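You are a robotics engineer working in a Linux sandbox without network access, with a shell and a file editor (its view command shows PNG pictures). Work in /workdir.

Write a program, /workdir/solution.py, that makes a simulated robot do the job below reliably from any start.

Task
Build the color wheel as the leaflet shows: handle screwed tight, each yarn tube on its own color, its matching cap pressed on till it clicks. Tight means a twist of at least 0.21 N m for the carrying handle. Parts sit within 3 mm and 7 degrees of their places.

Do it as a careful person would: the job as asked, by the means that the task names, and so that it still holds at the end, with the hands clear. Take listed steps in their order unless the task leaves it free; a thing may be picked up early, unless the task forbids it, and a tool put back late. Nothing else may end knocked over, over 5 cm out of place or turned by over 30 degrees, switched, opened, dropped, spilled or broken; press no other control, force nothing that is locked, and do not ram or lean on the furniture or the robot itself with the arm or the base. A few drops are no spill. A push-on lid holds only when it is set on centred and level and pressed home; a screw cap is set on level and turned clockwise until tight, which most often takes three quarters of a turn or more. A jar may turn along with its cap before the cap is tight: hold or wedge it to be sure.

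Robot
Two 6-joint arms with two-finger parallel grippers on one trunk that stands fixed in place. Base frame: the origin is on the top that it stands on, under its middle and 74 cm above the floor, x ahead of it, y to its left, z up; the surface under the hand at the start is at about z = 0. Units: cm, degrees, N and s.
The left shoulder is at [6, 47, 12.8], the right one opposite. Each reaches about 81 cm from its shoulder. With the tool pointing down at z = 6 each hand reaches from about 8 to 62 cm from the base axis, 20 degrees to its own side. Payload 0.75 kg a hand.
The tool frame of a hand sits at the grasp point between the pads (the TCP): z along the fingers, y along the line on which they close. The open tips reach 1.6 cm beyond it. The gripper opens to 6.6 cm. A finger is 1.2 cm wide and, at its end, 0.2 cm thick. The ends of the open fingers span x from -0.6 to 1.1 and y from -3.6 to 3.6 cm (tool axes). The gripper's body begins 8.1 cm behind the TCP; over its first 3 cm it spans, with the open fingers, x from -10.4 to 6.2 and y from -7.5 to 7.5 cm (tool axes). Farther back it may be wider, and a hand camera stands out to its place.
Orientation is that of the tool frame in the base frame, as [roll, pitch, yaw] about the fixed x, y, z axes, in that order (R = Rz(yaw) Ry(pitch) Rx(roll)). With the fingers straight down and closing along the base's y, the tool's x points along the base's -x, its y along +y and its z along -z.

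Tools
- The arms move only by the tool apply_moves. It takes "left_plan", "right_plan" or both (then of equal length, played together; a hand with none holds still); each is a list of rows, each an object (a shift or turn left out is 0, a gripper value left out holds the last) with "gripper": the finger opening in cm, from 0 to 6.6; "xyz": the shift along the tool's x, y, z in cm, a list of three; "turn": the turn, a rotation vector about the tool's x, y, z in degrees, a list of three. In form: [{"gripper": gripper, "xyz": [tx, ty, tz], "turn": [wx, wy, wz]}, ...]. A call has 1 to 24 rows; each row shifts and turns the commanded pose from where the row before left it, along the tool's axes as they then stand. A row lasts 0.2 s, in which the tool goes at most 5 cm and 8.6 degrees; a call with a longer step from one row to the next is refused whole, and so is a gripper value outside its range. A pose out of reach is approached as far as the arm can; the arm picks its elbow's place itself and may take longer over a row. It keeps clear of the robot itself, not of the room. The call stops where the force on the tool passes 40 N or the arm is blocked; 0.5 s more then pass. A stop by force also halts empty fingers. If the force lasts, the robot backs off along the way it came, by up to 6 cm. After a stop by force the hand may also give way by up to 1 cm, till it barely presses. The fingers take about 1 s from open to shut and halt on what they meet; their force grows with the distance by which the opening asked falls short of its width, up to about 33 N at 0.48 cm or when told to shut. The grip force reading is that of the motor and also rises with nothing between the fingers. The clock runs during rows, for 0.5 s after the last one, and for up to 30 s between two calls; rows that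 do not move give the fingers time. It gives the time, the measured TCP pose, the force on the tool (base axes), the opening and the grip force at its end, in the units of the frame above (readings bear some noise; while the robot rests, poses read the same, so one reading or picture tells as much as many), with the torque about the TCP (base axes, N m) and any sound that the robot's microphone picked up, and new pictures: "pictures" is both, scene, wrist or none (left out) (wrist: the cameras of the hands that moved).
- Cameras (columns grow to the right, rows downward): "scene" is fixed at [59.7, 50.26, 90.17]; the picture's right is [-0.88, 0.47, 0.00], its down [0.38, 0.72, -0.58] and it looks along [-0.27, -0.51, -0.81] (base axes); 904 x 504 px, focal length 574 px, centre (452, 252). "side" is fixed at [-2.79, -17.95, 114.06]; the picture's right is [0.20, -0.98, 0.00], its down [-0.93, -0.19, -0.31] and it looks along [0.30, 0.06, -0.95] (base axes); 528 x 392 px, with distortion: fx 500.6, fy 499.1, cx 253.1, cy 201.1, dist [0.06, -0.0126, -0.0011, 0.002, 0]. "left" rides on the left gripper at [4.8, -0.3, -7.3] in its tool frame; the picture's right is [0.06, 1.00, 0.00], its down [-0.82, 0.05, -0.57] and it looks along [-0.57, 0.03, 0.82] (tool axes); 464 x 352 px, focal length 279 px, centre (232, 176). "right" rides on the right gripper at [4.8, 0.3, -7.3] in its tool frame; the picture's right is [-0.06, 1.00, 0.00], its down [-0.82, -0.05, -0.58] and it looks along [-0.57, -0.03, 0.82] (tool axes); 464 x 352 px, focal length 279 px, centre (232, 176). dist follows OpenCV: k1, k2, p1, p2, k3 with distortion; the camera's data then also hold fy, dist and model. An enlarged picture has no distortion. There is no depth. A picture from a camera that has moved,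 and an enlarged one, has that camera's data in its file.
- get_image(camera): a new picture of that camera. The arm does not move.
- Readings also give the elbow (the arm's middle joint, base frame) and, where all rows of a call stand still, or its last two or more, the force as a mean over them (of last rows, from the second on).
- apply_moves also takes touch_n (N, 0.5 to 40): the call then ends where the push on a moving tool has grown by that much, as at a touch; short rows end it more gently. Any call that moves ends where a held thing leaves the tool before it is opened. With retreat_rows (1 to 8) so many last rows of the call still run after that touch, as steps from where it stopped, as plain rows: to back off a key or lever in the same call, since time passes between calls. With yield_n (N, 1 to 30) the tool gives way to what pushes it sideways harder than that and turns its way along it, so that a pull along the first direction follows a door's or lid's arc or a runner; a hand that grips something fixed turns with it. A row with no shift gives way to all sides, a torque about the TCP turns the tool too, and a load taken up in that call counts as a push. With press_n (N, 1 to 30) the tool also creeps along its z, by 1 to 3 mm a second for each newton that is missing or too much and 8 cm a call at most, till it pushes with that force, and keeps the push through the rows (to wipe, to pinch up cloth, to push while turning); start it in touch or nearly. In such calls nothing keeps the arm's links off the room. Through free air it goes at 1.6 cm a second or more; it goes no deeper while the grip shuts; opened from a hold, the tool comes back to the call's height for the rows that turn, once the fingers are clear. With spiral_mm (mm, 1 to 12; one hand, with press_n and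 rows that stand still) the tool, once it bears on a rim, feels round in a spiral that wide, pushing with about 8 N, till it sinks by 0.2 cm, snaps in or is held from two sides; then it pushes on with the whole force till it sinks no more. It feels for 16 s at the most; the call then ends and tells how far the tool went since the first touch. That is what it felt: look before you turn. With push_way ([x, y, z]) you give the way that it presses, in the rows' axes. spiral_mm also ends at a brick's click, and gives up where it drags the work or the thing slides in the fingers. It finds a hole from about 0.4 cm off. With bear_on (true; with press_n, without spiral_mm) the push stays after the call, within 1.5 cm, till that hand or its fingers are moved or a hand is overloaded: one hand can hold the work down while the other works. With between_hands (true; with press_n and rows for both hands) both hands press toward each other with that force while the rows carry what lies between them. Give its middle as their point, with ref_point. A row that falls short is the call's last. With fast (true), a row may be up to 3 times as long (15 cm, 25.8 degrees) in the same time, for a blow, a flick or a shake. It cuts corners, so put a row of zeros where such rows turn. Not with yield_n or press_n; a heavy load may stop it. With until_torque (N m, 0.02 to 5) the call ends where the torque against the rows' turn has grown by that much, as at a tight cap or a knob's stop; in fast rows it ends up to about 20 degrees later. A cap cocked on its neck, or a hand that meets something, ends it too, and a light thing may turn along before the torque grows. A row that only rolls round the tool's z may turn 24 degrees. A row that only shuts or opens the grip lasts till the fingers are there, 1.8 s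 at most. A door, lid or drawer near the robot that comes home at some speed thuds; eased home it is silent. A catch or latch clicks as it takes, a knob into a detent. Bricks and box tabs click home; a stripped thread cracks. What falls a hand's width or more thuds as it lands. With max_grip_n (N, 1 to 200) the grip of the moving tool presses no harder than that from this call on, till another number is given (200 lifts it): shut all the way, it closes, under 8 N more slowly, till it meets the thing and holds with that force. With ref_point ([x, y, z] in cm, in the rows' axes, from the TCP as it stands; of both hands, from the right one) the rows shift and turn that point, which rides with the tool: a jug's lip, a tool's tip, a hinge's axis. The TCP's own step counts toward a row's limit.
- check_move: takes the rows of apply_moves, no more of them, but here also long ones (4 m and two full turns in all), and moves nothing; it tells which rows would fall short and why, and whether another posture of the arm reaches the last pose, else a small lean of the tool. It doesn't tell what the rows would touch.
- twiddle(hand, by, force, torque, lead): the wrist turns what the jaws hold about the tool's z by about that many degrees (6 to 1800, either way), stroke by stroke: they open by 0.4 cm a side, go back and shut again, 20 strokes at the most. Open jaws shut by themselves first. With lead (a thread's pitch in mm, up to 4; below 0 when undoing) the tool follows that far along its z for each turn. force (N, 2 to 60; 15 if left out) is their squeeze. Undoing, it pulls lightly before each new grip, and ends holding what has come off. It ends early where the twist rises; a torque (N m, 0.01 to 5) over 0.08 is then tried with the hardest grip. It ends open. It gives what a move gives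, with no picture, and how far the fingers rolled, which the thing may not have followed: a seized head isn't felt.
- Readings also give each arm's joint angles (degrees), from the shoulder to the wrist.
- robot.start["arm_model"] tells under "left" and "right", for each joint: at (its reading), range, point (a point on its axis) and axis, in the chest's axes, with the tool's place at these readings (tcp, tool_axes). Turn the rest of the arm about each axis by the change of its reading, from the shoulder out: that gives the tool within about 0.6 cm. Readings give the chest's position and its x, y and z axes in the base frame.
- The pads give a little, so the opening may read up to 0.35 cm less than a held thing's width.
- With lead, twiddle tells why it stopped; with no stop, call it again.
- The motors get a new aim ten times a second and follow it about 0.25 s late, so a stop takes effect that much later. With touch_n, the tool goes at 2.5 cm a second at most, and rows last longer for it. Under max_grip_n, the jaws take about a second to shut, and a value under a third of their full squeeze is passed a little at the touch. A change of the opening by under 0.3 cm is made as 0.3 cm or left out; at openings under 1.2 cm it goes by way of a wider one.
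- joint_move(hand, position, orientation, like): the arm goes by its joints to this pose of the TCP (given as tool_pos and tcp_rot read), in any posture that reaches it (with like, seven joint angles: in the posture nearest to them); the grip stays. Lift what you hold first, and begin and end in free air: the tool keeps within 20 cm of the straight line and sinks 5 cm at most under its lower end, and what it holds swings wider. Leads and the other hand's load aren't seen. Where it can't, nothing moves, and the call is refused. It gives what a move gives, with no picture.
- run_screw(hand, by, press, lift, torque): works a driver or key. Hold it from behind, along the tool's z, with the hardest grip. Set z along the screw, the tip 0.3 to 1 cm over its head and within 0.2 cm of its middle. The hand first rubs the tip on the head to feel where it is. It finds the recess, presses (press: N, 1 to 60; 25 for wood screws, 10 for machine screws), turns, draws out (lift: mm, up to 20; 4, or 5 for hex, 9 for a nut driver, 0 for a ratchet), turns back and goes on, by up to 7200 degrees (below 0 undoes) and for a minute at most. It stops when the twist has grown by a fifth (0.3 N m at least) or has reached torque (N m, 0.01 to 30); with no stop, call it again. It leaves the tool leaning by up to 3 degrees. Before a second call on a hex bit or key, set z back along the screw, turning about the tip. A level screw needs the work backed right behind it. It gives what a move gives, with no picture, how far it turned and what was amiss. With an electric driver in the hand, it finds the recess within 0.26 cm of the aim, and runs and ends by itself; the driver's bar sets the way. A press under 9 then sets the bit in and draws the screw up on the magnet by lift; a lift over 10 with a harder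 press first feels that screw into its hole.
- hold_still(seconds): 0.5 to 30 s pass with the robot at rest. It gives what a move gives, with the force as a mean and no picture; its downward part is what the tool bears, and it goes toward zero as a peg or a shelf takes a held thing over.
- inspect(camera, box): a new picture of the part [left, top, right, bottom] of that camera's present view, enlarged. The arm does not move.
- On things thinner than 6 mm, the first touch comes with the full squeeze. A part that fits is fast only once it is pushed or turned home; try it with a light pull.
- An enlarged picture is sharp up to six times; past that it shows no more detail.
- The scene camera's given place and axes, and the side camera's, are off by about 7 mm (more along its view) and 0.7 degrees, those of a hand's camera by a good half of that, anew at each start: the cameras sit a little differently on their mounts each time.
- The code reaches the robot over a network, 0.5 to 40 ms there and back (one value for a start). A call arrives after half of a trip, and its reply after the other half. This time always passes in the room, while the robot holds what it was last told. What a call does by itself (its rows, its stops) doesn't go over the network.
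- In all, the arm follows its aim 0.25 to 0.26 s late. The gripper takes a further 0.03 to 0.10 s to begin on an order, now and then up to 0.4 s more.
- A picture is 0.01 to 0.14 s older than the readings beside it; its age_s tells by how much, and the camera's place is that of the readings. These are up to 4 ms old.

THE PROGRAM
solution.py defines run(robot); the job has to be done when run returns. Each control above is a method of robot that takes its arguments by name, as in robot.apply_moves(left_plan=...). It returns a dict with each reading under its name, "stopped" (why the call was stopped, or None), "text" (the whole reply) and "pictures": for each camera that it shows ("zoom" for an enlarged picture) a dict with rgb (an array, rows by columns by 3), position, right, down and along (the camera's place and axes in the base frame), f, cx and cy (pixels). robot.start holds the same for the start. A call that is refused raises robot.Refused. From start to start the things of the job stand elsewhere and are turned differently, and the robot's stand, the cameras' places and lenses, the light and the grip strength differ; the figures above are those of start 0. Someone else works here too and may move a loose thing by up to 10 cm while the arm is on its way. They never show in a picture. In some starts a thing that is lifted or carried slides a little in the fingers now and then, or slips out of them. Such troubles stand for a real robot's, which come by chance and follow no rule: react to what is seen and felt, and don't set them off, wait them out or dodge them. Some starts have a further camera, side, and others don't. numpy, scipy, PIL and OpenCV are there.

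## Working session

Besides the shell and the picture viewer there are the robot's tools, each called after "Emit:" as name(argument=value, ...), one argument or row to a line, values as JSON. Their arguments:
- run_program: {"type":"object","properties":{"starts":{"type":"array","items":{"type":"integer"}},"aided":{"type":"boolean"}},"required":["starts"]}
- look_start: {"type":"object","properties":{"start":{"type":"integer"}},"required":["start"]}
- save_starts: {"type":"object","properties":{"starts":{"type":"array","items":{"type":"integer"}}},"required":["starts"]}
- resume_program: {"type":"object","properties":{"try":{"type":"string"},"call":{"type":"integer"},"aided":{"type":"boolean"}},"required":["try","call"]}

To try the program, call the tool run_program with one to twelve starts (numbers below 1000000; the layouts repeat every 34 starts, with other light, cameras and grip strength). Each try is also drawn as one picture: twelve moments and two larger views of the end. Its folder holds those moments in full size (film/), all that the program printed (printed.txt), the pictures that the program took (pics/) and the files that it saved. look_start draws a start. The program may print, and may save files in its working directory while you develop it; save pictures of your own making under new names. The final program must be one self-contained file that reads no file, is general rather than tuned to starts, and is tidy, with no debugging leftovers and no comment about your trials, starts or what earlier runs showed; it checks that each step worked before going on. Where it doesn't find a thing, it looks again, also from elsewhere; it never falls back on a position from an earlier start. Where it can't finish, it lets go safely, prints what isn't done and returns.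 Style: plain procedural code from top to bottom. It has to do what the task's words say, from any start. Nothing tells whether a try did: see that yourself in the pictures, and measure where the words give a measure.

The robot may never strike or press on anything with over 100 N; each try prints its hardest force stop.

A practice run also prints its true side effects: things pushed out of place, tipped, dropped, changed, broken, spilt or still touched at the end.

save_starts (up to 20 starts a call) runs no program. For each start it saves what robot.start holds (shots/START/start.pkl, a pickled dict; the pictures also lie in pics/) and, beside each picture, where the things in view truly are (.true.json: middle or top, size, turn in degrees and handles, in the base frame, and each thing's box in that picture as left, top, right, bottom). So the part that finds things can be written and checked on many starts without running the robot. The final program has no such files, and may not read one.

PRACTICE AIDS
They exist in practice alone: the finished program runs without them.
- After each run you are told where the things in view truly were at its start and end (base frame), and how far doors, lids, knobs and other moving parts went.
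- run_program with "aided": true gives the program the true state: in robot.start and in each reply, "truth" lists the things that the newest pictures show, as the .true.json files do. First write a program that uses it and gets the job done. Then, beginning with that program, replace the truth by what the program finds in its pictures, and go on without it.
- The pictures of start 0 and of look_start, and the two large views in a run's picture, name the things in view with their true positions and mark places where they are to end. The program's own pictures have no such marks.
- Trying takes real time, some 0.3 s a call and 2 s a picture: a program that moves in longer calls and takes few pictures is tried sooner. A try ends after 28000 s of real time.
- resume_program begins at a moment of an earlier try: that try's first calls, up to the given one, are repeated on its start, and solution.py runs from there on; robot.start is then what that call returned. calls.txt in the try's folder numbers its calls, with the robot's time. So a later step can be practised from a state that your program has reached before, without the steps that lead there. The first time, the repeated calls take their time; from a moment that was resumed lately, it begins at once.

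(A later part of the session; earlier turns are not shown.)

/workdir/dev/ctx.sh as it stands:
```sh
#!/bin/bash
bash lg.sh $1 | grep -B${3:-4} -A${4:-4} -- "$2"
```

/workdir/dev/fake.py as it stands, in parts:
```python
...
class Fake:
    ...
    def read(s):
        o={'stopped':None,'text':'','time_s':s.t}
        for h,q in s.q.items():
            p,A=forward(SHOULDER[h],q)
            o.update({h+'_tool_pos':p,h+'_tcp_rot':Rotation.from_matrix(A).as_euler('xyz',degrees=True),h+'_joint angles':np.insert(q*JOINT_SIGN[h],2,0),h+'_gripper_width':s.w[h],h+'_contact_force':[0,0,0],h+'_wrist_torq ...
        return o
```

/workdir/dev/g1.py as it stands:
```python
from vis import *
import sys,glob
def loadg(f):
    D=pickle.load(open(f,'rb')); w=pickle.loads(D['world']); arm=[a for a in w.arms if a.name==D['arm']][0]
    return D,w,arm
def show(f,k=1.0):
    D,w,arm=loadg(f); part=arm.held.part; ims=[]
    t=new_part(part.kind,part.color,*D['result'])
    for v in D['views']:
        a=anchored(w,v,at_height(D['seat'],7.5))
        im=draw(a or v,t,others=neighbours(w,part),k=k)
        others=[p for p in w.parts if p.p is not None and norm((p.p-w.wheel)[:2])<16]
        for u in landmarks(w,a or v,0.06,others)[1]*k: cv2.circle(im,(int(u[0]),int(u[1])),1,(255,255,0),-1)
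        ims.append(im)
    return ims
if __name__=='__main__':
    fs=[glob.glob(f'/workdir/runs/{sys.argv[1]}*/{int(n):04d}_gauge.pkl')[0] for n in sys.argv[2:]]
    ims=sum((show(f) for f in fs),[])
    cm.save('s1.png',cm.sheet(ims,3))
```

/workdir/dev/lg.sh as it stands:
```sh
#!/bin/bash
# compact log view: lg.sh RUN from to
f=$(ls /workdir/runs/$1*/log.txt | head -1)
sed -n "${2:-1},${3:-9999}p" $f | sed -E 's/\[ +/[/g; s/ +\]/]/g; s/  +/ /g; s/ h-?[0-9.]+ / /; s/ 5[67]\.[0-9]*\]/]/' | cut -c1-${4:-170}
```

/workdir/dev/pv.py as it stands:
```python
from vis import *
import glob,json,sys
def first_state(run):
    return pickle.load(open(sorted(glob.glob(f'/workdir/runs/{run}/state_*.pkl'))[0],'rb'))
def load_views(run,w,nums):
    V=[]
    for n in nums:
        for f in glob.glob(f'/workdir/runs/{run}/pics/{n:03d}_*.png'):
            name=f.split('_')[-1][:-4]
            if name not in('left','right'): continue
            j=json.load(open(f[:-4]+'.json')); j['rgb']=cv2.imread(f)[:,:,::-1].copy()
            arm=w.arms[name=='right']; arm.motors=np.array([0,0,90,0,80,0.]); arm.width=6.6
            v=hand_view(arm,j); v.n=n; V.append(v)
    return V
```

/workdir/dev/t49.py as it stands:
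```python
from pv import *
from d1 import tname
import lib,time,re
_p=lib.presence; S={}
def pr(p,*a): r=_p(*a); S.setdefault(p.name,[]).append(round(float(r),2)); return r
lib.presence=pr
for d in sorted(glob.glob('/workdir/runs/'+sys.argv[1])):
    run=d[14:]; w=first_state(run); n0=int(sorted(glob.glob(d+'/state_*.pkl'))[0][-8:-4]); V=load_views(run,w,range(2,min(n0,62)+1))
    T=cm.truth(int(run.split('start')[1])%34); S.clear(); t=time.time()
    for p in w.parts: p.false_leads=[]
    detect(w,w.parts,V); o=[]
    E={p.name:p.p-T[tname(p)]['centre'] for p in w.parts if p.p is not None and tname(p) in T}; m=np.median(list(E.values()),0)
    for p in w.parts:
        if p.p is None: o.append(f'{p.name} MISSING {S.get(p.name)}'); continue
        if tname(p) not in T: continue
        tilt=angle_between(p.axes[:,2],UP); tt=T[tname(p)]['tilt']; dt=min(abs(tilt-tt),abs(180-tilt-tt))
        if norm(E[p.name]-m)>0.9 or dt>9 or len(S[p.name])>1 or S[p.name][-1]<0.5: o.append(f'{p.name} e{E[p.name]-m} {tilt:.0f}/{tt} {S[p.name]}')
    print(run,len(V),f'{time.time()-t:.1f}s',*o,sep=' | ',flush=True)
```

```bash
cd /workdir/src; cat 90_steps*; cat ../dev/tail.py
```

```text
# ---------------------------------------------------------------- the steps of the job

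THREAD, PITCH = 0.5, 0.125      # how far the handle sinks as it is screwed on, in all and with each turn
TIGHT = 0.27                    # N m beyond the wrist's own friction
ATTEMPTS = 14


def seating_pose(world, arm):
    """The tool pose that puts the held part on its seat."""
    part = arm.held.part
    p, axes = seat_of(world, part)
    return tool_for(arm.held, p, matching_axes(part.axes, new_part(part.kind, None, p, axes)))


def hover(world, arm, *heights):
    """Take the held part through these heights over its first touch with its seat."""
    p, tool = seating_pose(world, arm)
    for height in heights:
        glide(arm, p + (ENTRY[arm.held.part.kind] + height) * UP, tool, step=1.5, rest=1)


def line_up(world, arm):
    """Come down to just over the first touch, again and again until the part's lower end is well centred."""
    part = arm.held.part
    for tolerance in (0.07, 0.08, 0.1, 0.12, 0.15):
        hover(world, arm, 0.55, 0.25)
        lower_end = part.p + BODY[part.kind][0][1] * part.axes[:, 2]
        if norm((lower_end - seat_of(world, part)[0])[:2]) < tolerance:
            return
        hover(world, arm, 1.4, 0.9)


def insert(world, arm, postures):
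    """Bring the held part down onto its seat; where it meets a rim it is lifted and gauged anew."""
    part = arm.held.part
    seat = seat_of(world, part)[0]
    rest = THREAD * (part.kind == 'handle')
    hover(world, arm, 1.8)
    gauge(world, arm, postures, seat)
    for _ in range(4):
        hover(world, arm, 1.3, 0.9)
        gauge(world, arm, postures, seat)
        line_up(world, arm)
        p, tool = seating_pose(world, arm)
        lower(arm, p + (rest - 0.1) * UP, tool, 0.5)
        check_grip(arm)
        if part.p[2] - seat[2] - rest < (0.7 if part.kind == 'cap' else 0.45):
            return
        hover(world, arm, 1.8)
    arm.held.spoilt = part.kind != 'plate'
    raise Trouble(f'the {part.name} does not go onto its seat')


def press(arm, depth):
    """Push down by small steps until there is a click or the push is a firm one."""
    p, axes = arm.p, arm.axes
    for deeper in np.arange(0.3, depth + 0.01, 0.3):
        if arm.clicks or arm.force[2] > 28:
            break
        glide(arm, p - deeper * UP, axes, free=False)


def twist(arm):
    """Turn the held handle clockwise as far as the wrist goes; whether the torque ended the stroke."""
    handle, path, q = arm.held.part, [], arm.q
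    for angle in range(8, 330, 8):
        sunk = handle.p - (0.05 + PITCH * angle / 360) * UP
        q = joints_for(arm, *tool_for(arm.held, sunk, rot_z(-angle) @ handle.axes), q)
        if not comfortable(q, 3) or q[5] > 160:
            break
        path.append(q)
    return bool(path and follow(arm, path, turn=8, free=False, until_torque=0.2)['stopped'])


def tighten(arm, friction):
    """Turn on by small steps; whether the torque at rest has been high enough three times."""
    firm = 0
    for _ in range(12):
        if firm == 3 or not comfortable(arm.q, 0):
            break
        aim = arm.aim + [0, 0, 0, 0, 0, 2.5]
        play(arm, rows_to(arm, [aim]))
        arm.aim = aim
        firm += arm.torque[2] > friction + TIGHT
    return firm == 3


def regrip_handle(world, arm, force):
    """Open, turn the wrist back and close on the handle's knob again; gives the wrist's friction."""
    handle = world.handle
    arm.held = None
    set_grip(arm, 4.8)
    handle.p = at_height(world.wheel, np.clip(handle.p[2] - SEAT_HEIGHT['handle'], 0, THREAD) + SEAT_HEIGHT['handle'])
    handle.axes = np.eye(3)
    p = tool_for(new_hold(handle, 0, GRIP_HEIGHTS['handle'][0]), handle.p, handle.axes)[0]
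    q = joints_for(arm, p + UP, tool_down(heading(arm.axes[:, 0])), arm.q)
    if q is None:
        raise Trouble('the handle is out of reach')
    follow(arm, [back for back in joint_line(q, np.array([*q[:5], -160])) if comfortable(back, 3)] or [q], turn=16)
    friction = np.clip(abs(arm.torque[2]), 0.08, 0.2)
    glide(arm, p, tool_down(heading(arm.axes[:, 0])))
    set_grip(arm, 0, force)
    handle.p = at_height(arm.p, handle.p[2])
    arm.held = hold_between(arm.p, arm.axes, handle, handle)
    check_grip(arm)
    return friction


def screw_on(world, arm):
    """Screw the held handle down, stroke by stroke; whether it got tight."""
    force, friction = GRIP_FORCE['handle'], 0.15
    for _ in range(9):
        if twist(arm):
            if tighten(arm, friction):
                return True
            force += 4
        friction = regrip_handle(world, arm, force)
    return False


def offset_from_seat(world, part):
    """How far a part is beside its seat and over it, and how much it leans."""
    offset = part.p - seat_of(world, part)[0]
    return norm(offset[:2]), offset[2], angle_between(part.axes[:, 2], UP)


def on_its_seat(world, part):
    beside, over, lean = offset_from_seat(world, part)
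    return beside < 0.6 and abs(over) < 1.0 and lean < 10


def judge(world, part, views, pressed=False):
    """Note from views of its seat whether a part is done, is lost or needs more work."""
    if not measure(world, part, views):
        lose(part, seat_of(world, part)[0])
        raise Trouble(f'the {part.name} is not to be seen on its seat')
    beside, over, lean = offset_from_seat(world, part)
    if part.kind == 'cap':
        part.done = on_its_seat(world, part) and (part.fastened or pressed and over < 0.3)
    elif part.kind == 'handle':
        part.done = on_its_seat(world, part) and part.fastened and (over < 0.3 or part.mendings > 0)
    else:
        part.done = beside < 0.35 and over < 0.25 and lean < 6
    if not part.done:
        raise Trouble(f'the {part.name} is not home yet')


def fasten_handle(world, arm):
    """Screw on the handle that is held on its stud, and look at the result."""
    try:
        park(world, arm.other)
        world.handle.fastened = screw_on(world, arm)
    finally:
        let_go(arm)
    judge(world, world.handle, views_round_wheel(world, 2))


def seat(world, stance):
    """Carry the held part to its seat, fasten it there and look at the result."""
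    arm, part = stance.arm, stance.hold.part
    postures = watch_postures(world, stance)
    carry(world, stance)
    arm.clicks = 0
    insert(world, arm, postures)
    if part.kind == 'handle':
        return fasten_handle(world, arm)
    if part.kind == 'cap':
        press(arm, 1.8)
    let_go(arm)
    part.fastened = arm.clicks > 0
    judge(world, part, watch(world, arm, postures, field_of(part, stance.p)))


def fasten(world, part):
    """Screw on the handle that already stands on its stud, or press a cap home with the shut fingers."""
    heights = {'handle': GRIP_HEIGHTS['handle'][0], 'cap': BODY['cap'][0][2] + 1.1}
    stances = [find_stance(world, arm, new_hold(part, lean, heights[part.kind]), part.p, np.eye(3))
               for arm in world.arms for lean in ((0,) if part.kind == 'handle' else LEANS[:3])]
    if not any(stances):
        raise Trouble(f'neither arm reaches the {part.name}')
    stance = min(filter(None, stances), key=lambda stance: stance.cost)
    arm = stance.arm
    stance.width *= part.kind == 'handle'
    travel(world, arm, stance.back, stance.width)
    arm.stance, arm.clicks = stance, 0
    p, tool = pose_at(arm, stance.q)
    glide(arm, p + UP, tool, step=2)
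    glide(arm, p, tool)
    if part.kind == 'handle':
        park(world, arm.other)
        regrip_handle(world, arm, GRIP_FORCE['handle'])
        return fasten_handle(world, arm)
    press(arm, 3.3)
    pressed = arm.force[2] > 22
    let_go(arm)
    part.fastened |= arm.clicks > 0
    judge(world, part, views_round_wheel(world, 2), pressed)


def recover(world):
    """Bring the hands clear, and find again what has been lost."""
    for arm in world.arms:
        if arm.held:
            play(arm, [{}] * 4)
            if not gripping(arm):
                lose(arm.held.part, arm.p)
                arm.held = None
        if arm.stance and arm.held:
            stance, arm.stance = arm.stance, None
            glide(arm, at_height(arm.p, pose_at(arm, stance.above)[0][2]))
        elif arm.stance:
            let_go(arm)
    if world.wheel_lost:
        refind_wheel(world)
    for part in world.parts:
        if part.p is None and (world.plate.done or not part.color) and norm((part.last - seat_of(world, part)[0])[:2]) < 2:
            measure(world, part, views_round_wheel(world, 2))
    search(world)


def advance(world, part):
    """One move of a part: onto its seat if an arm can put it there, else to a better place."""
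    holder = next((arm for arm in world.arms if arm.held), None)
    if part.p is None:
        raise Trouble(f'the {part.name} is not to be found')
    if not holder and on_its_seat(world, part) and (part.fastened or part.mendings < 2):
        part.mendings += 1
        if part.kind in ('cap', 'handle'):
            return fasten(world, part)
        return judge(world, part, views_round_wheel(world, 2))
    if not (holder or part.oriented or part.kind in ('spacer', 'plate') or part.axes[2, 2] > 0.8):
        examine(world, part)
    takes = [Record(arm=holder, hold=holder.held, cost=0)] if holder else taking_stances(world, part)
    taking, leaving, final = plan_move(world, part, takes)
    if holder or take(world, taking):
        (seat if final else put_down)(world, leaving)


def work_on(world, part, finished):
    """Move a part on until finished() holds, mending what goes wrong on the way."""
    troubled = False
    for _ in range(ATTEMPTS):
        try:
            if troubled:
                recover(world)
            troubled = False
            if not finished():
                advance(world, part)
            if finished():
                return
        except Trouble as trouble:
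            print(f'{part.name}: {trouble}')
            troubled = True
    raise Trouble(f'gave up on the {part.name}')


def get_bearings(world):
    """Calibrate the arms and find everything on the table."""
    for attempts_left in (2, 1, 0):
        try:
            views = calibrate(world)
            views += survey(world, 10, earlier=views)
            break
        except Trouble:
            if not attempts_left:
                raise
    find_fixtures(world, views)
    for part in world.parts:
        part.last = np.array([33, 25 if part.color else -35, 0])
    detect(world, world.parts, views)
    search(world)


def check_all(world):
    """Look once more at the finished wheel; what no longer shows on its seat is lost."""
    views = views_round_wheel(world, 4)
    for part in world.parts[2:]:
        if not (measure(world, part, views) and on_its_seat(world, part)):
            lose(part, seat_of(world, part)[0])


def build(world):
    get_bearings(world)
    handle = world.handle
    work_on(world, handle, lambda: handle.p is not None and upright(handle) and len(free_arms(world)) == 2)
    for _ in range(2):
        for part in world.parts:
            work_on(world, part, lambda: part.done)
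        check_all(world)
        if all(part.done for part in world.parts):
            return


def wind_up(world, arm):
    """Put down what the arm still holds, and park it."""
    if arm.held and gripping(arm):
        try:
            arm.held.spoilt = True
            put_down(world, plan_move(world, arm.held.part, [Record(arm=arm, hold=arm.held, cost=0)])[1])
        except Trouble:
            lower(arm, at_height(arm.p, 1), arm.axes, 0.5)
    if arm.held or arm.stance:
        let_go(arm)
    park(world, arm)


def run(robot):
    world = new_world(robot)
    try:
        build(world)
    except Trouble as trouble:
        print(f'Stopped: {trouble}.')
    for arm in world.arms:
        try:
            wind_up(world, arm)
        except Trouble as trouble:
            print(f'The {arm.name} arm is not parked: {trouble}.')
    undone = [part.name for part in world.parts if not part.done]
    print('Not done: ' + ', '.join(undone) + '.' if undone else 'The color wheel is built.')


# ================================================================ development only
import pickle, time, copy, json, os, traceback
CFG = json.load(open('/workdir/dev/cfg.json'))
np.set_printoptions(precision=2, suppress=True, linewidth=200)
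LOG = open('log.txt', 'w', buffering=1)
ST = Record(calls=0, t=0, n=0, truth={}, world=None, pics=0)
def log(*a): print(f'[{ST.calls} {ST.t:.0f}s]', *a, file=LOG)
class Spy:
    def __init__(s, robot): s.r = robot; s.start = robot.start; s.Refused = robot.Refused
    def __getattr__(s, name):
        def call(**k):
            ST.calls += 1
            r = getattr(s.r, name)(**k); ST.t = r.get('time_s', ST.t)
            if r.get('truth'):
                t = r['truth']; ST.truth = {x['name']: x for x in (t if isinstance(t, list) else t['things'])}
            for l in r['text'].split('\n'):
                if l.startswith('heard'): log(l)
            if r.get('stopped'): log('STOP', r['stopped'])
            return r
        return call
def tr(p):
    n = {'tube': f'{p.color} yarn tube', 'cap': f'{p.color} tube cap', 'spacer': 'long spacer', 'plate': 'tube guide plate', 'handle': 'carrying handle'}[p.kind]
    t = ST.truth.get(n)
    return f"T{t['centre']} t{t['tilt']}" if t else ''
def ps(p): return f'{p.name} {p.p} up{p.axes[:, 2] * 57.3} h{heading(p.axes[:, 0]):.1f} {tr(p)}' if p.p is not None else f'{p.name} lost'
def bare(v):
    return Record(**{**vars(v), 'hsv': None, 'smooth': None, 'labels': None, 'likeness': {}})
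def snapshot(world):
    rob = world.robot
    for x in (world, *world.arms): x.robot = None
    s = pickle.dumps(world)
    for x in (world, *world.arms): x.robot = rob
    return s
def dump(name, **k):
    ST.n += 1
    pickle.dump(k, open(f'{ST.calls:04d}_{name}.pkl', 'wb'))
def wrapf(name, after=None, before=None):
    f = globals()[name]
    def g(*a, **k):
        t = time.process_time(); b = before(*a, **k) if before else None
        r = f(*a, **k)
        if after: after(Record(r=r, b=b, dt=time.process_time() - t), *a, **k)
        return r
    globals()[name] = g
def sd(s):
    if not hasattr(s, 'tool'): return 'held'
    return f'{s.arm.name} c{s.cost:.1f} lean{lean_of(s.hold) * -np.sign(s.hold.axes[0, 2] + 1e-9):.0f} p{s.p} w{s.width:.1f} q{s.q.round()}'
_fit = fit_pose
def fit_pose(part, views, *a, **k):
    ST.fit = ST.share = _fit(part, views, *a, **k); ST.views = views
    return ST.share
_pres = presence
def presence(*a):
    ST.share = _pres(*a); return ST.share
wrapf('plan_move', lambda o, w, p, t: log(f'PLAN {o.dt:.1f}s', p.name, '\n    take', sd(o.r[0]), '\n    seat' if o.r[2] else '\n    put', sd(o.r[1])))
def _rb(w, p, v, *a):
    if CFG.get('dump'): dump('refit', world=snapshot(w), part=p.name, views=[bare(x) for x in v], args=a, truth=ST.truth)
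    return p.p
wrapf('refit', lambda o, w, p, v, *a: log('refit', ps(p), f'sh{ST.share:.2f} d{p.p - o.b}'), _rb)
def _lu(o, w, a):
    p = a.held.part; log('lined up', p.p + BODY[p.kind][0][1] * p.axes[:, 2] - seat_of(w, p)[0], 'calls', ST.calls - o.b)
wrapf('line_up', _lu, lambda w, a: ST.calls)
wrapf('refit_in_hand', lambda o, w, a: log('inhand', ps(a.held.part), f'sh{ST.share:.2f} d{a.held.p - o.b.p} {angle_between(a.held.axes[:, 2], o.b.axes[:, 2]):.1f}'), lambda w, a: a.held)
wrapf('right_way_round', lambda o, w, p, v: log('evidence', round(float(o.r), 2)))
wrapf('set_grip', lambda o, a, w, *f: log('grip', a.name, round(w, 1), '->', a.width))
wrapf('lower', lambda o, a, p, *x: log('lowered', a.p - p, 'F', a.force, ps(a.held.part).split(' up')[0] if a.held else ''))
wrapf('press', lambda o, a, d: log('pressed', o.r, a.force, a.held.part.p if a.held else a.p))
wrapf('twist', lambda o, a, *x: log('twist', o.r, round(a.q[5] - o.b), a.torque, a.force, a.p), lambda a: a.q[5])
wrapf('tighten', lambda o, a, f: log('TIGHTEN', o.r, f, round(a.q[5] - o.b), a.torque), lambda a, f: a.q[5])
def _g(o, w, a, posts, seat):
    p = a.held.part
    log(f'gauge {o.dt:.1f}s', ps(p), f'sh{ST.share:.2f} n{len(ST.views)} miss{(p.p + BODY[p.kind][0][1] * p.axes[:, 2] - seat)[:2]} d{p.p - o.b[0]}')
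def _gb(w, a, *x):
    ST.raw = []; return a.held.part.p,
wrapf('gauge', _g, _gb)
_gauge = gauge
def gauge(w, a, posts, seat):
    snap = snapshot(w); p = a.held.part
    try: _gauge(w, a, posts, seat)
    finally:
        if CFG.get('dump'): dump('gauge', world=snap, arm=a.name, seat=seat, views=ST.raw, truth=ST.truth, result=(p.p, p.axes))
ST.raw = []
def _a(o, w, v, pivot):
    ST.raw.append(bare(v))
    if o.r is None or CFG.get('anchors'): log('   anchor', v.hand, None if o.r is None else f'{pivot - v.place - (pivot - o.r.place) @ o.r.axes @ v.axes.T} {turn_vector(o.r.axes @ v.axes.T)} az{heading(v.place - pivot):.0f}')
wrapf('anchored', _a)
wrapf('measure', lambda o, w, p, *x: log('MEASURED', o.r, ps(p), f'sh{ST.fit:.2f}/{ST.share:.2f} n{len(x[0])}', o.r and p.p - seat_of(w, p)[0]))
wrapf('detect', lambda o, w, parts, v: log(f'detect {o.dt:.1f}s', *['\n    ' + ps(p) for p in parts]))
def _ck(w, part):
    open(f'state_{ST.calls:04d}.pkl', 'wb').write(snapshot(w))
wrapf('advance', None, _ck)
_print = print
def print(*a, **k):
    if 'file' not in k: log('PRINT', *a)
    _print(*a, **k)
_gb2 = get_bearings
def get_bearings(w):
    if CFG.get('state'):
        robot = w.robot
        vars(w).update(vars(pickle.load(open(CFG['state'], 'rb')))); ST.calls = int(CFG['state'][-8:-4])
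        for x in (w, *w.arms): x.robot = robot
    else:
        _gb2(w)
    ST.world = w
    log('wheel', w.wheel)
_work_on = work_on
class Enough(BaseException): pass
def work_on(w, part, fin):
    if sum(p.done for p in w.parts) >= CFG.get('count', 99): raise Enough
    _work_on(w, part, fin)
if CFG.get('hook'): exec(open(CFG['hook']).read())
_run = run
def run(robot):
    try:
        _run(Spy(robot))
    except Enough:
        pass
    except Exception:
        log(traceback.format_exc()); _print(traceback.format_exc()[-150:])
    log('END cpu', time.process_time())
```

```bash
cd /workdir/dev; sed -i 's/r=_p(\*a)/r=_p(p,*a)/' t49.py; python build.py; (python t49.py '032*' > /tmp/a.txt 2>&1 &) ; python t49.py '02[89]*' > /tmp/b.txt 2>&1; sleep 20; cat /tmp/a.txt /tmp/b.txt; cat build.py
```

```text
032_start108 | 22 | 5.5s | purple tube e[-20.43  18.57  -0.77] 49/0 [0.7] | green tube e[-31.18  19.3    2.38] 32/90 [0.64] | purple cap e[ 21.43 -18.03   0.5 ] 82/0 [0.65] | green cap e[ 28.72 -19.03   0.17] 0/24 [0.55]
032_start109 | 22 | 5.0s
032_start112 | 22 | 5.7s | red tube e[-0.26 -0.56 -1.11] 0/0 [0.75] | orange tube e[-0.32 -0.91 -1.05] 0/0 [0.51] | purple tube e[-7.31 -1.98 -4.03] 25/0 [0.37] | purple cap e[6.6  1.77 0.47] 73/0 [0.52]
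032_start115 | 22 | 4.9s | orange tube e[-18.64  23.14   3.8 ] 0/90 [0.36]
032_start122 | 22 | 4.9s | blue tube e[ 6.78 25.11  1.18] 30/90 [0.7] | blue cap e[ -5.27 -25.09   0.  ] 0/17 [0.34]
032_start130 | 22 | 5.1s | yellow tube e[ 5.8  17.88 -3.01] 22/0 [0.6] | blue tube e[0.25 0.66 0.85] 0/0 [0.8] | yellow cap e[ 21.6  -36.58   0.84] 0/0 [0.38]
028_start0 | 22 | 5.4s | purple tube e[ 7.21 21.3  -2.22] 0/0 [0.49] | purple cap MISSING None
028_start2 | 22 | 5.8s | red tube e[-0.2  -0.72 -2.02] 42/0 [0.42] | yellow tube e[ 0.08  0.72 -1.  ] 0/0 [0.96] | purple tube e[ 0.88  2.03 -0.93] 27/0 [0.81] | purple cap e[-0.11  0.02  0.11] 90/0 [0.59]
028_start4 | 22 | 5.6s
028_start9 | 22 | 4.8s | yellow tube e[0.39 0.91 0.24] 0/0 [0.85] | orange cap e[-0.07  0.02 -0.1 ] 0/23 [0.92]
029_start0 | 22 | 5.0s | green tube e[ 4.22 18.21 -2.29] 31/0 [0.29] | green cap e[ -4.76 -18.36   1.  ] 87/0 [0.88]
029_start1 | 22 | 4.8s
029_start16 | 22 | 4.5s
029_start3 | 22 | 4.6s | orange tube e[-12.76   5.43   3.78] 34/90 [0.64] | purple tube e[ 2.92 16.44 -1.59] 32/0 [0.43] | green tube e[-0.21 -0.36 -1.99] 54/0 [0.49] | orange cap e[15.81 -4.07 -0.07] 0/0 [0.6] | purple cap e[ -2.26 -14.32   0.87] 87/0 [0.63]
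import glob,sys,json
def source():
    return ''.join(open(f).read() for f in sorted(glob.glob('/workdir/src/*.py')))
if __name__=='__main__':
    open('/workdir/dev/lib.py','w').write(source())
    if len(sys.argv)>1:
        if sys.argv[1]=='final': open('/workdir/solution.py','w').write(source())
        else:
            json.dump(eval('dict('+sys.argv[1]+')'),open('/workdir/dev/cfg.json','w'))
            open('/workdir/solution.py','w').write(source()+open('/workdir/dev/tail.py').read())
```

```bash
cd /workdir/dev; cat pv.py; grep -n "def detect" -A32 ../solution.py | head -60; grep -n "detect" -A16 ../runs/032_start108/log.txt | head -24; head -70 ../runs/032_start108/calls.txt | cut -c1-100 | tail -30
```

```text
from vis import *
import glob,json,sys
def first_state(run):
    return pickle.load(open(sorted(glob.glob(f'/workdir/runs/{run}/state_*.pkl'))[0],'rb'))
def load_views(run,w,nums):
    V=[]
    for n in nums:
        for f in glob.glob(f'/workdir/runs/{run}/pics/{n:03d}_*.png'):
            name=f.split('_')[-1][:-4]
            if name not in('left','right'): continue
            j=json.load(open(f[:-4]+'.json')); j['rgb']=cv2.imread(f)[:,:,::-1].copy()
            arm=w.arms[name=='right']; arm.motors=np.array([0,0,90,0,80,0.]); arm.width=6.6
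            v=hand_view(arm,j); v.n=n; V.append(v)
    return V
1295:def detect(world, parts, views):
1296-    """Look for parts all over the views; those that are found get their poses, the surest first."""
1297-    pending = list(parts)
1298-    for part in pending:
1299-        part.p, part.oriented = None, False
1300-    guesses = {part.name: best_silhouette(world, part, views) for part in pending}
1301-    while pending:
1302-        part = pending.pop(int(np.argmax([guesses[other.name][1] for other in pending])))
1303-        found, score = guesses[part.name]
1304-        if score < 0.3:
1305-            return
1306-        clear = clearest(views, found, 5)
1307-        if part.kind == 'plate':
1308-            found.axes = found.axes @ rot_z(plate_heading(found, clear))
1309-        trials = [found, flipped(found)] if part.kind == 'handle' else [found]
1310-        shares = [fit_pose(trial, clear, neighbours(world, part), (0.8, 0.4, 0.2), near_pose(trial, 1, 12)) for trial in trials]
1311-        if max(shares) > 0.2:
1312-            part.p, part.axes = trials[np.argmax(shares)].p, trials[np.argmax(shares)].axes
1313-            if part.kind not in ('cap', 'plate') and abs(part.axes[2, 2]) > 0.95:
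1314-                part.axes = np.diag([1, *np.sign(part.axes[[2, 2], 2])])
1315-            for other in pending:
1316-                rival = guesses[other.name][0]
1317-                if rival and other.color == part.color and gaps_to(part, rival.p) < 2.5:
1318-                    guesses[other.name] = best_silhouette(world, other, views)
1319-
1320-
1321-# ---------------------------------------------------------------- keeping track of things
1322-
1323-def lose(part, last):
1324-    part.p, part.last, part.done, part.fastened, part.shunned = None, at_height(last, 0), False, False, []
1325-
1326-
1327-def search(world):
1:[55 63s] detect 5.8s 
2-    spacer [ 21.71 -25.97   2.81] up[ 0.   0.  57.3] h0.0 T[21.8, -25.6, 2.9] t0 
3-    plate [ 26.63 -42.81   2.68] up[-6.34  0.25 56.95] h24.0 T[27.1, -42.5, 2.4] t5 
4-    handle [ 31.14 -25.7    2.4 ] up[35.95 44.47  3.66] h-38.0 T[31.2, -25.5, 2.3] t87 
5-    red tube [27.79 35.42  5.55] up[ 0.   0.  57.3] h0.0 T[27.6, 35.8, 5.6] t0 
6-    orange tube [27.16 11.75  5.58] up[ 0.   0.  57.3] h0.0 T[27.0, 11.9, 5.6] t0 
7-    yellow tube [46.63 29.91  5.7 ] up[ 0.   0.  57.3] h0.0 T[46.3, 30.2, 5.6] t0 
8-    purple tube [44.76 11.61  5.71] up[ 0.   0.  57.3] h0.0 T[44.6, 11.9, 5.6] t0 
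9-    blue tube [21.63 14.27  5.75] up[ 0.   0.  57.3] h0.0 T[21.5, 14.4, 5.6] t0 
10-    green tube [51.86 19.37  1.34] up[-57.15  -0.38   4.18] h12.0 T[51.9, 19.7, 1.2] t90 
11-    red cap [36.72 37.51  1.85] up[-0.83  1.67 57.27] h29.1 T[36.4, 37.7, 1.6] t0 
12-    orange cap [32.5  30.12  1.81] up[ 0.82  0.48 57.29] h-5.7 T[32.2, 30.3, 1.6] t0 
13-    yellow cap [44.35 38.    1.88] up[-1.53 -1.98 57.25] h1.7 T[44.0, 38.2, 1.6] t0 
14-    purple cap [23.82 30.02  1.77] up[ 1.22  1.68 57.26] h20.1 T[23.6, 30.2, 1.6] t0 
15-    blue cap [37.21 10.1   1.36] up[  0.16 -24.51  51.79] h-4.4 T[37.0, 10.4, 1.3] t25 
16-    green cap [20.54 38.58  1.43] up[-3.8  11.16 56.07] h-52.5 T[20.3, 38.7, 1.3] t24
17-[55 63s] wheel [24.81 -6.27 83.84]
41 47.4 s get_image
42 50.0 s apply_moves
43 50.0 s get_image
44 52.1 s apply_moves
45 52.1 s get_image
46 53.9 s apply_moves
47 53.9 s get_image
48 55.4 s apply_moves
49 55.5 s get_image
50 57.6 s apply_moves
51 57.6 s get_image
52 61.0 s apply_moves
53 61.1 s get_image
54 63.0 s apply_moves
55 63.0 s get_image
56 71.8 s apply_moves
57 71.8 s inspect
58 74.5 s apply_moves
59 74.5 s get_image
60 76.0 s apply_moves
61 76.0 s get_image
62 76.7 s apply_moves
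63 77.4 s apply_moves
64 78.5 s apply_moves
65 79.8 s apply_moves
66 83.3 s apply_moves
67 83.3 s get_image
68 84.5 s apply_moves
69 85.2 s apply_moves
70 85.9 s apply_moves
```

```bash
cd /workdir/dev; ls ../runs/032_start108/pics | grep png | head -50 | tr '\n' ' '; echo; head -40 ../runs/032_start108/calls.txt | tr '\n' ';'; du -sh /workdir/runs; df -h /workdir | tail -1
```

```text
000_left.png 000_right.png 000_scene.png 000_side.png 001_scene.png 005_left.png 007_left.png 009_left.png 011_left.png 014_left.png 016_left.png 018_left.png 021_left.png 025_right.png 027_right.png 029_right.png 032_right.png 034_right.png 036_right.png 039_right.png 041_right.png 043_right.png 046_right.png 048_right.png 050_right.png 053_left.png 055_left.png 057_left.png 060_left.png 062_left.png 065_left.png 068_zoom.png 070_right.png 072_right.png 080_right.png 091_right.png 094_right.png 103_zoom.png 106_zoom.png 107_right.png 110_zoom.png 112_zoom.png 113_right.png 141_zoom.png 144_zoom.png 146_right.png 148_right.png 159_zoom.png 161_zoom.png 164_zoom.png 
1 0.0 s get_image;2 2.8 s apply_moves;3 5.5 s apply_moves;4 5.5 s get_image;5 7.1 s apply_moves;6 7.1 s get_image;7 8.5 s apply_moves;8 8.5 s get_image;9 10.3 s apply_moves;10 10.3 s get_image;11 13.1 s apply_moves;12 13.1 s get_image;13 14.8 s apply_moves;14 14.8 s get_image;15 17.0 s apply_moves;16 17.0 s get_image;17 18.6 s apply_moves;18 18.6 s get_image;19 22.2 s apply_moves;20 25.9 s apply_moves;21 25.9 s get_image;22 27.9 s apply_moves;23 27.9 s get_image;24 30.1 s apply_moves;25 30.1 s get_image;26 32.7 s apply_moves;27 32.7 s get_image;28 35.9 s apply_moves;29 35.9 s get_image;30 37.3 s apply_moves;31 37.3 s get_image;32 38.9 s apply_moves;33 38.9 s get_image;34 40.9 s apply_moves;35 40.9 s get_image;36 43.3 s apply_moves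;37 43.3 s get_image;38 45.3 s apply_moves;39 45.3 s get_image;40 47.4 s apply_moves;4.7G	/workdir/runs
/dev/vda        252G  7.3G   74G   9% /
```

```bash
cd /workdir/dev; python - <<'E'
s=open('t49.py').read()
s=s.replace("V=load_views(run,w,range(2,min(n0,62)+1))","V=load_views(run,w,range(2,80))[:26]")
open('t49.py','w').write(s)
E
(python t49.py '032*' > /tmp/a.txt 2>&1 &) ; python t49.py '02[89]*' > /tmp/b.txt 2>&1; sleep 5; cat /tmp/a.txt /tmp/b.txt
```

```text
032_start108 | 26 | 6.9s
032_start109 | 26 | 6.9s | handle e[ 2.35 -0.51  2.19] 180/85 [0.46]
032_start112 | 26 | 7.1s
032_start115 | 26 | 7.0s | green tube e[0.32 1.26 0.18] 0/0 [0.76]
032_start122 | 26 | 6.1s | blue cap e[-0.11  0.05 -0.09] 0/17 [0.98]
032_start130 | 26 | 6.4s
028_start0 | 26 | 7.4s
028_start2 | 26 | 7.0s | purple cap e[-0.1   0.04  0.16] 54/0 [0.9]
028_start4 | 26 | 6.8s
028_start9 | 26 | 6.7s | yellow tube e[0.47 0.96 0.26] 0/0 [0.86] | orange cap e[ 0.    0.04 -0.03] 0/23 [0.89]
029_start0 | 26 | 6.2s
029_start1 | 26 | 6.2s
029_start16 | 26 | 6.8s
029_start3 | 26 | 7.4s
```

```bash
cd /workdir/dev; cat sh2.py; head -40 ../runs/032_start109/log.txt | cut -c1-200; bash ctx.sh 032_start109 "not where" 12 8 | cut -c1-200 | head -90
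```

```text
import sys,glob,cv2,numpy as np, common as cm
run=glob.glob(f'/workdir/runs/{sys.argv[1]}*')[0]
ims=[]
for n in sys.argv[2:]:
    for f in sorted(glob.glob(f'{run}/pics/{int(n):03d}_*.png')):
        im=cv2.imread(f)[:,:,::-1]; im=cv2.resize(im,(464,352) if im.shape[1]<800 or 'zoom' in f else (464,259),interpolation=cv2.INTER_AREA).copy()
        cv2.putText(im,n,(5,20),0,0.6,(255,0,255),2); ims.append(im)
cm.save('s1.png',cm.sheet(ims,3))
[55 62s] detect 6.1s 
    spacer [ 21.76 -34.79   2.82] up[ 0.   0.  57.3] h0.0 T[22.1, -35.0, 2.9] t0 
    plate [40.82 65.43  1.99] up[ 3.26 -0.4  57.21] h11.8 T[37.9, -38.7, 2.6] t5 
    handle [ 22.46 -42.98   4.26] up[ 0.   0.  57.3] h0.0 T[20.4, -43.2, 2.2] t85 
    red tube [27.63 30.6   5.53] up[ 0.   0.  57.3] h0.0 T[28.8, 30.4, 5.6] t0 
    orange tube [50.83 18.95  1.64] up[-57.28  -1.42   0.47] h-86.3 T[52.1, 18.3, 1.2] t90 
    yellow tube [25.25 12.85  5.78] up[ 0.   0.  57.3] h0.0 T[26.1, 12.5, 5.6] t0 
    purple tube [41.04 34.42  5.59] up[ 0.   0.  57.3] h0.0 T[42.0, 33.9, 5.6] t0 
    blue tube [52.09 33.25  1.46] up[57.28  1.28 -0.3 ] h91.6 T[53.1, 32.6, 1.2] t90 
    green tube [13.91 24.99  1.54] up[57.08  3.06  3.95] h81.5 T[14.4, 24.7, 1.2] t90 
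    red cap [17.99 13.53  1.42] up[-18.84  -0.27  54.11] h-11.0 T[18.8, 13.3, 1.3] t20 
    orange cap [19.14 34.69  1.49] up[-6.39 13.87 55.23] h-2.5 T[20.2, 34.4, 1.2] t19 
    yellow cap [27.88 25.4   2.02] up[-0.53 -1.   57.29] h-37.8 T[28.8, 25.0, 1.6] t0 
    purple cap [28.62 20.42  2.03] up[-1.28  9.39 56.51] h-59.9 T[29.5, 20.0, 1.6] t0 
    blue cap [22.61 19.49  1.85] up[ 2.    4.44 57.09] h-18.0 T[23.5, 19.2, 1.6] t0 
    green cap [33.12  8.92  1.69] up[-3.02  0.79 57.21] h52.4 T[33.9, 8.4, 1.6] t0
[55 62s] wheel [ 26.55 -10.08 126.46]
[55 62s] PLAN 0.1s spacer 
    take right c0.0 lean-0 p[ 21.76 -34.79   2.82] w5.4 q[ 38. -19. 146.   0.  53.  -7.] 
    seat right c0.0 lean-0 p[ 26.55 -10.08   3.1 ] w5.4 q[61. 20. 98.  0. 62. 46.]
[57 73s] refit spacer [ 21.76 -34.7    2.98] up[-0.    0.06 57.3 ] h-7.9 T[22.1, -35.0, 2.9] t0 sh0.82 d[0.   0.09 0.16]
[59 75s] refit spacer [ 21.77 -34.69   2.88] up[-0.04  0.05 57.3 ] h-0.2 T[22.1, -35.0, 2.9] t0 sh0.89 d[ 0.01  0.01 -0.1 ]
[62 78s] grip right 0 -> 2.91
[70 87s] gauge 0.3s spacer [ 26.6  -10.04  12.31] up[-0.24 -0.18 57.3 ] h171.8 T[27.3, -10.5, 12.4] t0 sh0.85 n2 miss[0.05 0.05] d[-0.   -0.02 -0.13]
[76 91s] gauge 0.3s spacer [ 26.36 -10.12  11.18] up[ 0.19  0.2  57.3 ] h171.8 T[27.0, -10.5, 11.2] t0 sh0.88 n2 miss[-0.2  -0.05] d[-0.02 -0.04 -0.04]
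[82 97s] lined up [-0.05  0.03  5.6 ] calls 6
[98 109s] lowered [0.02 0.   0.13] F [0.6 0.2 2.4] spacer [ 26.57 -10.08   3.13]
[99 110s] grip right 5.4 -> 5.38
[103 114s] MEASURED True spacer [ 26.54 -10.07   3.08] up[ 0.01 -0.06 57.3 ] h127.4 T[27.2, -10.5, 3.1] t0 sh0.83/0.85 n2 [-0.01  0.01 -0.02]
[103 114s] PLAN 0.0s plate 
    take left c0.2 lean20 p[40.82 65.43  1.99] w5.6 q[ 35.  12. 116. -20.  44.  66.] 
    seat left c1.2 lean20 p[ 26.55 -10.08   6.2 ] w5.6 q[-76.  47.  47.  16.  74. -55.]
[105 117s] PRINT plate: the plate is not where it was
[113 124s] detect 0.1s 
    plate lost
[129 143s] detect 0.2s 
    plate [ 37.73 -38.25   3.12] up[ 6.83  0.7  56.89] h34.7 T[37.9, -38.7, 2.6] t5
[129 143s] PLAN 0.0s plate 
    take right c0.0 lean-0 p[ 37.73 -38.25   3.12] w5.6 q[ 15.   9. 115.   1.  62.  10.] 
    seat right c0.1 lean-0 p[ 26.55 -10.08   6.2 ] w5.6 q[61. 18. 96.  0. 67. 25.]
[57 73s] refit spacer [21.76 -34.7 2.98] up[-0. 0.06] T[22.1, -35.0, 2.9] t0 sh0.82 d[0. 0.09 0.16]
[59 75s] refit spacer [21.77 -34.69 2.88] up[-0.04 0.05] T[22.1, -35.0, 2.9] t0 sh0.89 d[0.01 0.01 -0.1]
[62 78s] grip right 0 -> 2.91
[70 87s] gauge 0.3s spacer [26.6 -10.04 12.31] up[-0.24 -0.18] T[27.3, -10.5, 12.4] t0 sh0.85 n2 miss[0.05 0.05] d[-0. -0.02 -0.13]
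[76 91s] gauge 0.3s spacer [26.36 -10.12 11.18] up[0.19 0.2] T[27.0, -10.5, 11.2] t0 sh0.88 n2 miss[-0.2 -0.05] d[-0.02 -0.04 -0.04]
[82 97s] lined up [-0.05 0.03 5.6] calls 6
[98 109s] lowered [0.02 0. 0.13] F [0.6 0.2 2.4] spacer [26.57 -10.08 3.13]
[99 110s] grip right 5.4 -> 5.38
[103 114s] MEASURED True spacer [26.54 -10.07 3.08] up[0.01 -0.06] T[27.2, -10.5, 3.1] t0 sh0.83/0.85 n2 [-0.01 0.01 -0.02]
[103 114s] PLAN 0.0s plate 
 take left c0.2 lean20 p[40.82 65.43 1.99] w5.6 q[35. 12. 116. -20. 44. 66.] 
 seat left c1.2 lean20 p[26.55 -10.08 6.2] w5.6 q[-76. 47. 47. 16. 74. -55.]
[105 117s] PRINT plate: the plate is not where it was
[113 124s] detect 0.1s 
 plate lost
[129 143s] detect 0.2s 
 plate [37.73 -38.25 3.12] up[6.83 0.7] T[37.9, -38.7, 2.6] t5
[129 143s] PLAN 0.0s plate 
 take right c0.0 lean-0 p[37.73 -38.25 3.12] w5.6 q[15. 9. 115. 1. 62. 10.] 
 seat right c0.1 lean-0 p[26.55 -10.08 6.2] w5.6 q[61. 18. 96. 0. 67. 25.]
[131 147s] refit plate [37.64 -38.23 2.58] up[5.13 -0.86] T[37.9, -38.7, 2.6] t5 sh0.92 d[-0.09 0.03 -0.54]
[133 148s] refit plate [37.67 -38.24 2.54] up[4.99 -0.84] T[37.9, -38.7, 2.6] t5 sh0.87 d[0.03 -0.01 -0.05]
[136 151s] grip right 0 -> 2.83
[143 162s] gauge 0.6s plate [26.58 -10.14 11.13] up[-0.25 0.74] T[27.3, -10.6, 11.2] t1 sh0.82 n2 miss[0.03 -0.07] d[-0.06 -0.06 -0.05]
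[148 167s] gauge 0.5s plate [26.54 -10.09 10.43] up[0.16 -0.05] T[27.2, -10.5, 10.5] t0 sh0.79 n2 miss[-0.02 -0.01] d[0.02 -0.08 -0.02]
[154 173s] lined up [-0.02 -0. 2.53] calls 6
[162 179s] lowered [-0.01 0. 0.08] F [1.2 0.7 5.5] plate [26.54 -10.09 6.18]
[163 180s] grip right 5.6 -> 5.6
[167 185s] MEASURED True plate [26.52 -10.09 6.16] up[-0.06 0.01] T[27.2, -10.5, 6.2] t0 sh0.89/0.73 n2 [-0.03 -0. -0.04]
[167 185s] PLAN 0.0s handle 
 take right c0.0 lean-0 p[22.46 -42.98 4.26] w5.6 q[14. -29. 148. 0. 62. -1.] 
 seat right c0.0 lean-0 p[26.55 -10.08 10.5] w5.6 q[61. 14. 89. 0. 77. 46.]
[169 187s] PRINT handle: the handle is not where it was
[177 197s] detect 0.0s 
 handle lost
[194 221s] detect 0.2s 
 handle [19.98 -43.12 2.31] up[53.84 -19.54 1.66] T[20.3, -43.4, 2.2] t85
[196 223s] refit handle [20.04 -43.17 2.22] up[53.79 -19.75 -0.12] T[20.3, -43.4, 2.2] t85 sh0.95 d[0.05 -0.05 -0.09]
[196 223s] evidence 1.8
[196 223s] PLAN 0.3s handle 
 take right c0.3 lean60 p[20.04 -43.17 2.22] w5.6 q[-1. 0. 138. 10. 71. 13.] 
--
[475 589s] gauge 0.5s purple tube [20.41 -10.53 12.4] up[-0.19 -0.56] T[21.1, -10.9, 12.3] t0 sh0.83 n2 miss[0.07 0.22] d[0.07 -0.03 0.4]
[481 594s] gauge 0.4s purple tube [20.26 -10.78 11.23] up[0.38 -0.15] T[20.9, -11.1, 11.1] t1 sh0.80 n2 miss[-0.13 -0.07] d[-0.01 -0.02 0.05]
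[483 596s] lined up [-0.02 0.06 0.18] calls 2
[494 604s] lowered [0.03 0.04 0.16] F [-0.3 1.3 3.9] purple tube [20.38 -10.67 5.82]
[495 606s] grip left 4.9 -> 4.87
[499 610s] MEASURED True purple tube [20.22 -10.75 5.76] up[2.15 0.51] T[21.0, -11.1, 5.8] t0 sh0.83/0.84 n2 [-0.14 -0.05 0.01]
[501 613s] refit blue tube [52.03 33.16 1.44] up[57.27 1.28 -1.19] T[53.1, 32.6, 1.2] t90 sh0.88 d[-0.05 -0.09 -0.02]
[501 613s] evidence 2.81
[501 613s] PLAN 0.4s blue tube 
 take left c4.8 lean60 p[52.03 33.16 1.44] w3.7 q[-9. 56. 46. -19. 107. -7.] 
 put left c0.5 lean60 p[16. 4. 4.75] w4.9 q[-53. 31. 102. -63. 75. 131.]
[503 615s] refit blue tube [50.79 32.79 2.06] up[57.27 0.46 1.63] T[53.1, 32.6, 1.2] t90 sh0.77 d[-1.24 -0.37 0.61]
[505 616s] PRINT blue tube: the blue tube is not where it was
[506 617s] grip left 3.7 -> 3.72
[515 629s] detect 0.1s 
 blue tube [51.7 33.35 2.05] up[57.2 0.99 -3.17] T[53.1, 32.6, 1.2] t90
[517 632s] refit blue tube [51.98 33.24 1.47] up[57.24 0.41 -2.7] T[53.1, 32.6, 1.2] t90 sh0.90 d[0.28 -0.11 -0.58]
[517 632s] evidence 2.69
[517 632s] PLAN 0.8s blue tube 
 take left c0.0 lean90 p[51.98 33.24 1.47] w4.9 q[-15. 40. 69. -1. 74. -15.] 
 put left c0.1 lean90 p[12. 6. 1.25] w4.9 q[-82. 26. 93. 0. 61. 8.]
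--
[813 970s] gauge 0.5s yellow cap [32.66 -9.37 12.92] up[0.13 0.43] T[33.3, -9.9, 12.9] t0 sh0.72 n2 miss[-0.03 0.09] d[-0.03 0.02 0.05]
[819 975s] anchor right None
[819 975s] gauge 0.4s yellow cap [32.65 -9.4 12.33] up[-0.74 -0.08] T[33.3, -9.9, 12.3] t0 sh0.73 n2 miss[-0.03 0.07] d[-0.01 -0.02 -0.03]
[821 977s] lined up [0.02 0.06 0.77] calls 2
[825 980s] lowered [0.06 0.06 0.17] F [1. 1. 5.2] yellow cap [32.75 -9.41 10.07]
[828 982s] heard: snap
[828 982s] pressed None [0.1 -0.4 11.5] [32.86 -9.31 9.95]
[829 983s] grip right 5.5 -> 5.52
[833 988s] MEASURED True yellow cap [32.72 -9.39 9.97] up[-0.29 1.27] T[33.4, -9.9, 10.0] t0 sh0.76/0.97 n2 [0.03 0.08 -0.03]
[833 988s] PLAN 0.1s purple cap 
 take left c0.6 lean-20 p[28.59 20.49 1.73] w5.5 q[-53. 16. 110. 6. 64. 27.] 
 seat left c1.7 lean-20 p[20.35 -10.7 10.] w5.5 q[-81. 43. 49. 16. 76. 126.]
[836 993s] PRINT purple cap: the purple cap is not where it was
[844 1002s] detect 0.1s 
 purple cap [29.51 28.03 2.09] up[-3.61 -1.53] T[30.5, 27.6, 1.6] t0
[844 1002s] PLAN 0.1s purple cap 
 take left c0.1 lean-20 p[29.51 28.03 2.09] w5.5 q[-30. 8. 121. -15. 61. -45.] 
 seat left c1.7 lean-20 p[20.35 -10.7 10.] w5.5 q[-81. 43. 49. 16. 76. 126.]
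[846 1004s] refit purple cap [29.5 28.02 1.6] up[0. -0.] T[30.5, 27.6, 1.6] t0 sh0.95 d[-0.01 -0.01 -0.5]
[848 1006s] refit purple cap [29.51 28.01 1.47] up[0. -0.] T[30.5, 27.6, 1.6] t0 sh0.95 d[0.01 -0.01 -0.12]
[851 1009s] grip left 0 -> 3.02
```

```bash
cd /workdir/dev; cat r1.py; ls ../runs/032_start109/*refit* | tr '\n' ' '; python r1.py 032_start109 501 503 505
```

```text
from g1 import *
def refits(run):
    for f in sorted(glob.glob(f'/workdir/runs/{run}*/*_refit.pkl')):
        D=pickle.load(open(f,'rb')); w=pickle.loads(D['world']); p=[x for x in w.parts if x.name==D['part']][0]
        yield f,D,w,p
if __name__=='__main__':
    ims=[]
    for f,D,w,p in refits(sys.argv[1]):
        if int(f.split("/")[-1].split("_")[0]) in map(int,sys.argv[2:]):
            try: refit(w,p,D['views'],*D['args'])
            except Trouble: ims.append(D['views'][0].rgb); continue
            ims.append(draw(D['views'][0],p,others=neighbours(w,p),k=1))
    cm.save('s1.png',cm.sheet(ims,4))
../runs/032_start109/0057_refit.pkl ../runs/032_start109/0059_refit.pkl ../runs/032_start109/0105_refit.pkl ../runs/032_start109/0131_refit.pkl ../runs/032_start109/0133_refit.pkl ../runs/032_start109/0169_refit.pkl ../runs/032_start109/0196_refit.pkl ../runs/032_start109/0198_refit.pkl ../runs/032_start109/0200_refit.pkl ../runs/032_start109/0216_refit.pkl ../runs/032_start109/0218_refit.pkl ../runs/032_start109/0283_refit.pkl ../runs/032_start109/0285_refit.pkl ../runs/032_start109/0326_refit.pkl ../runs/032_start109/0328_refit.pkl ../runs/032_start109/0330_refit.pkl ../runs/032_start109/0332_refit.pkl ../runs/032_start109/0350_refit.pkl ../runs/032_start109/0352_refit.pkl ../runs/032_start109/0370_refit.pkl ../runs/032_start109/0372_refit.pkl ../runs/032_start109/0422_refit.pkl ../runs/032_start109/0424_refit.pkl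 ../runs/032_start109/0462_refit.pkl ../runs/032_start109/0464_refit.pkl ../runs/032_start109/0501_refit.pkl ../runs/032_start109/0503_refit.pkl ../runs/032_start109/0505_refit.pkl ../runs/032_start109/0517_refit.pkl ../runs/032_start109/0519_refit.pkl ../runs/032_start109/0521_refit.pkl ../runs/032_start109/0540_refit.pkl ../runs/032_start109/0542_refit.pkl ../runs/032_start109/0561_refit.pkl ../runs/032_start109/0563_refit.pkl ../runs/032_start109/0600_refit.pkl ../runs/032_start109/0602_refit.pkl ../runs/032_start109/0604_refit.pkl ../runs/032_start109/0624_refit.pkl ../runs/032_start109/0626_refit.pkl ../runs/032_start109/0667_refit.pkl ../runs/032_start109/0669_refit.pkl ../runs/032_start109/0715_refit.pkl ../runs/032_start109/0717_refit.pkl ../runs/032_start109/0779_refit.pkl ../runs/032_start109/0781_refit.pkl ../runs/032_start109/0800_refit.pkl ../runs/032_start109/0802_refit.pkl ../runs/032_start109/0836_refit.pkl ../runs/032_start109/0846_refit.pkl ../runs/032_start109/0848_refit.pkl ../runs/032_start109/0888_refit.pkl ../runs/032_start109/0890_refit.pkl ../runs/032_start109/0910_refit.pkl ../runs/032_start109/0912_refit.pkl ../runs/032_start109/0949_refit.pkl ../runs/032_start109/0951_refit.pkl 
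```

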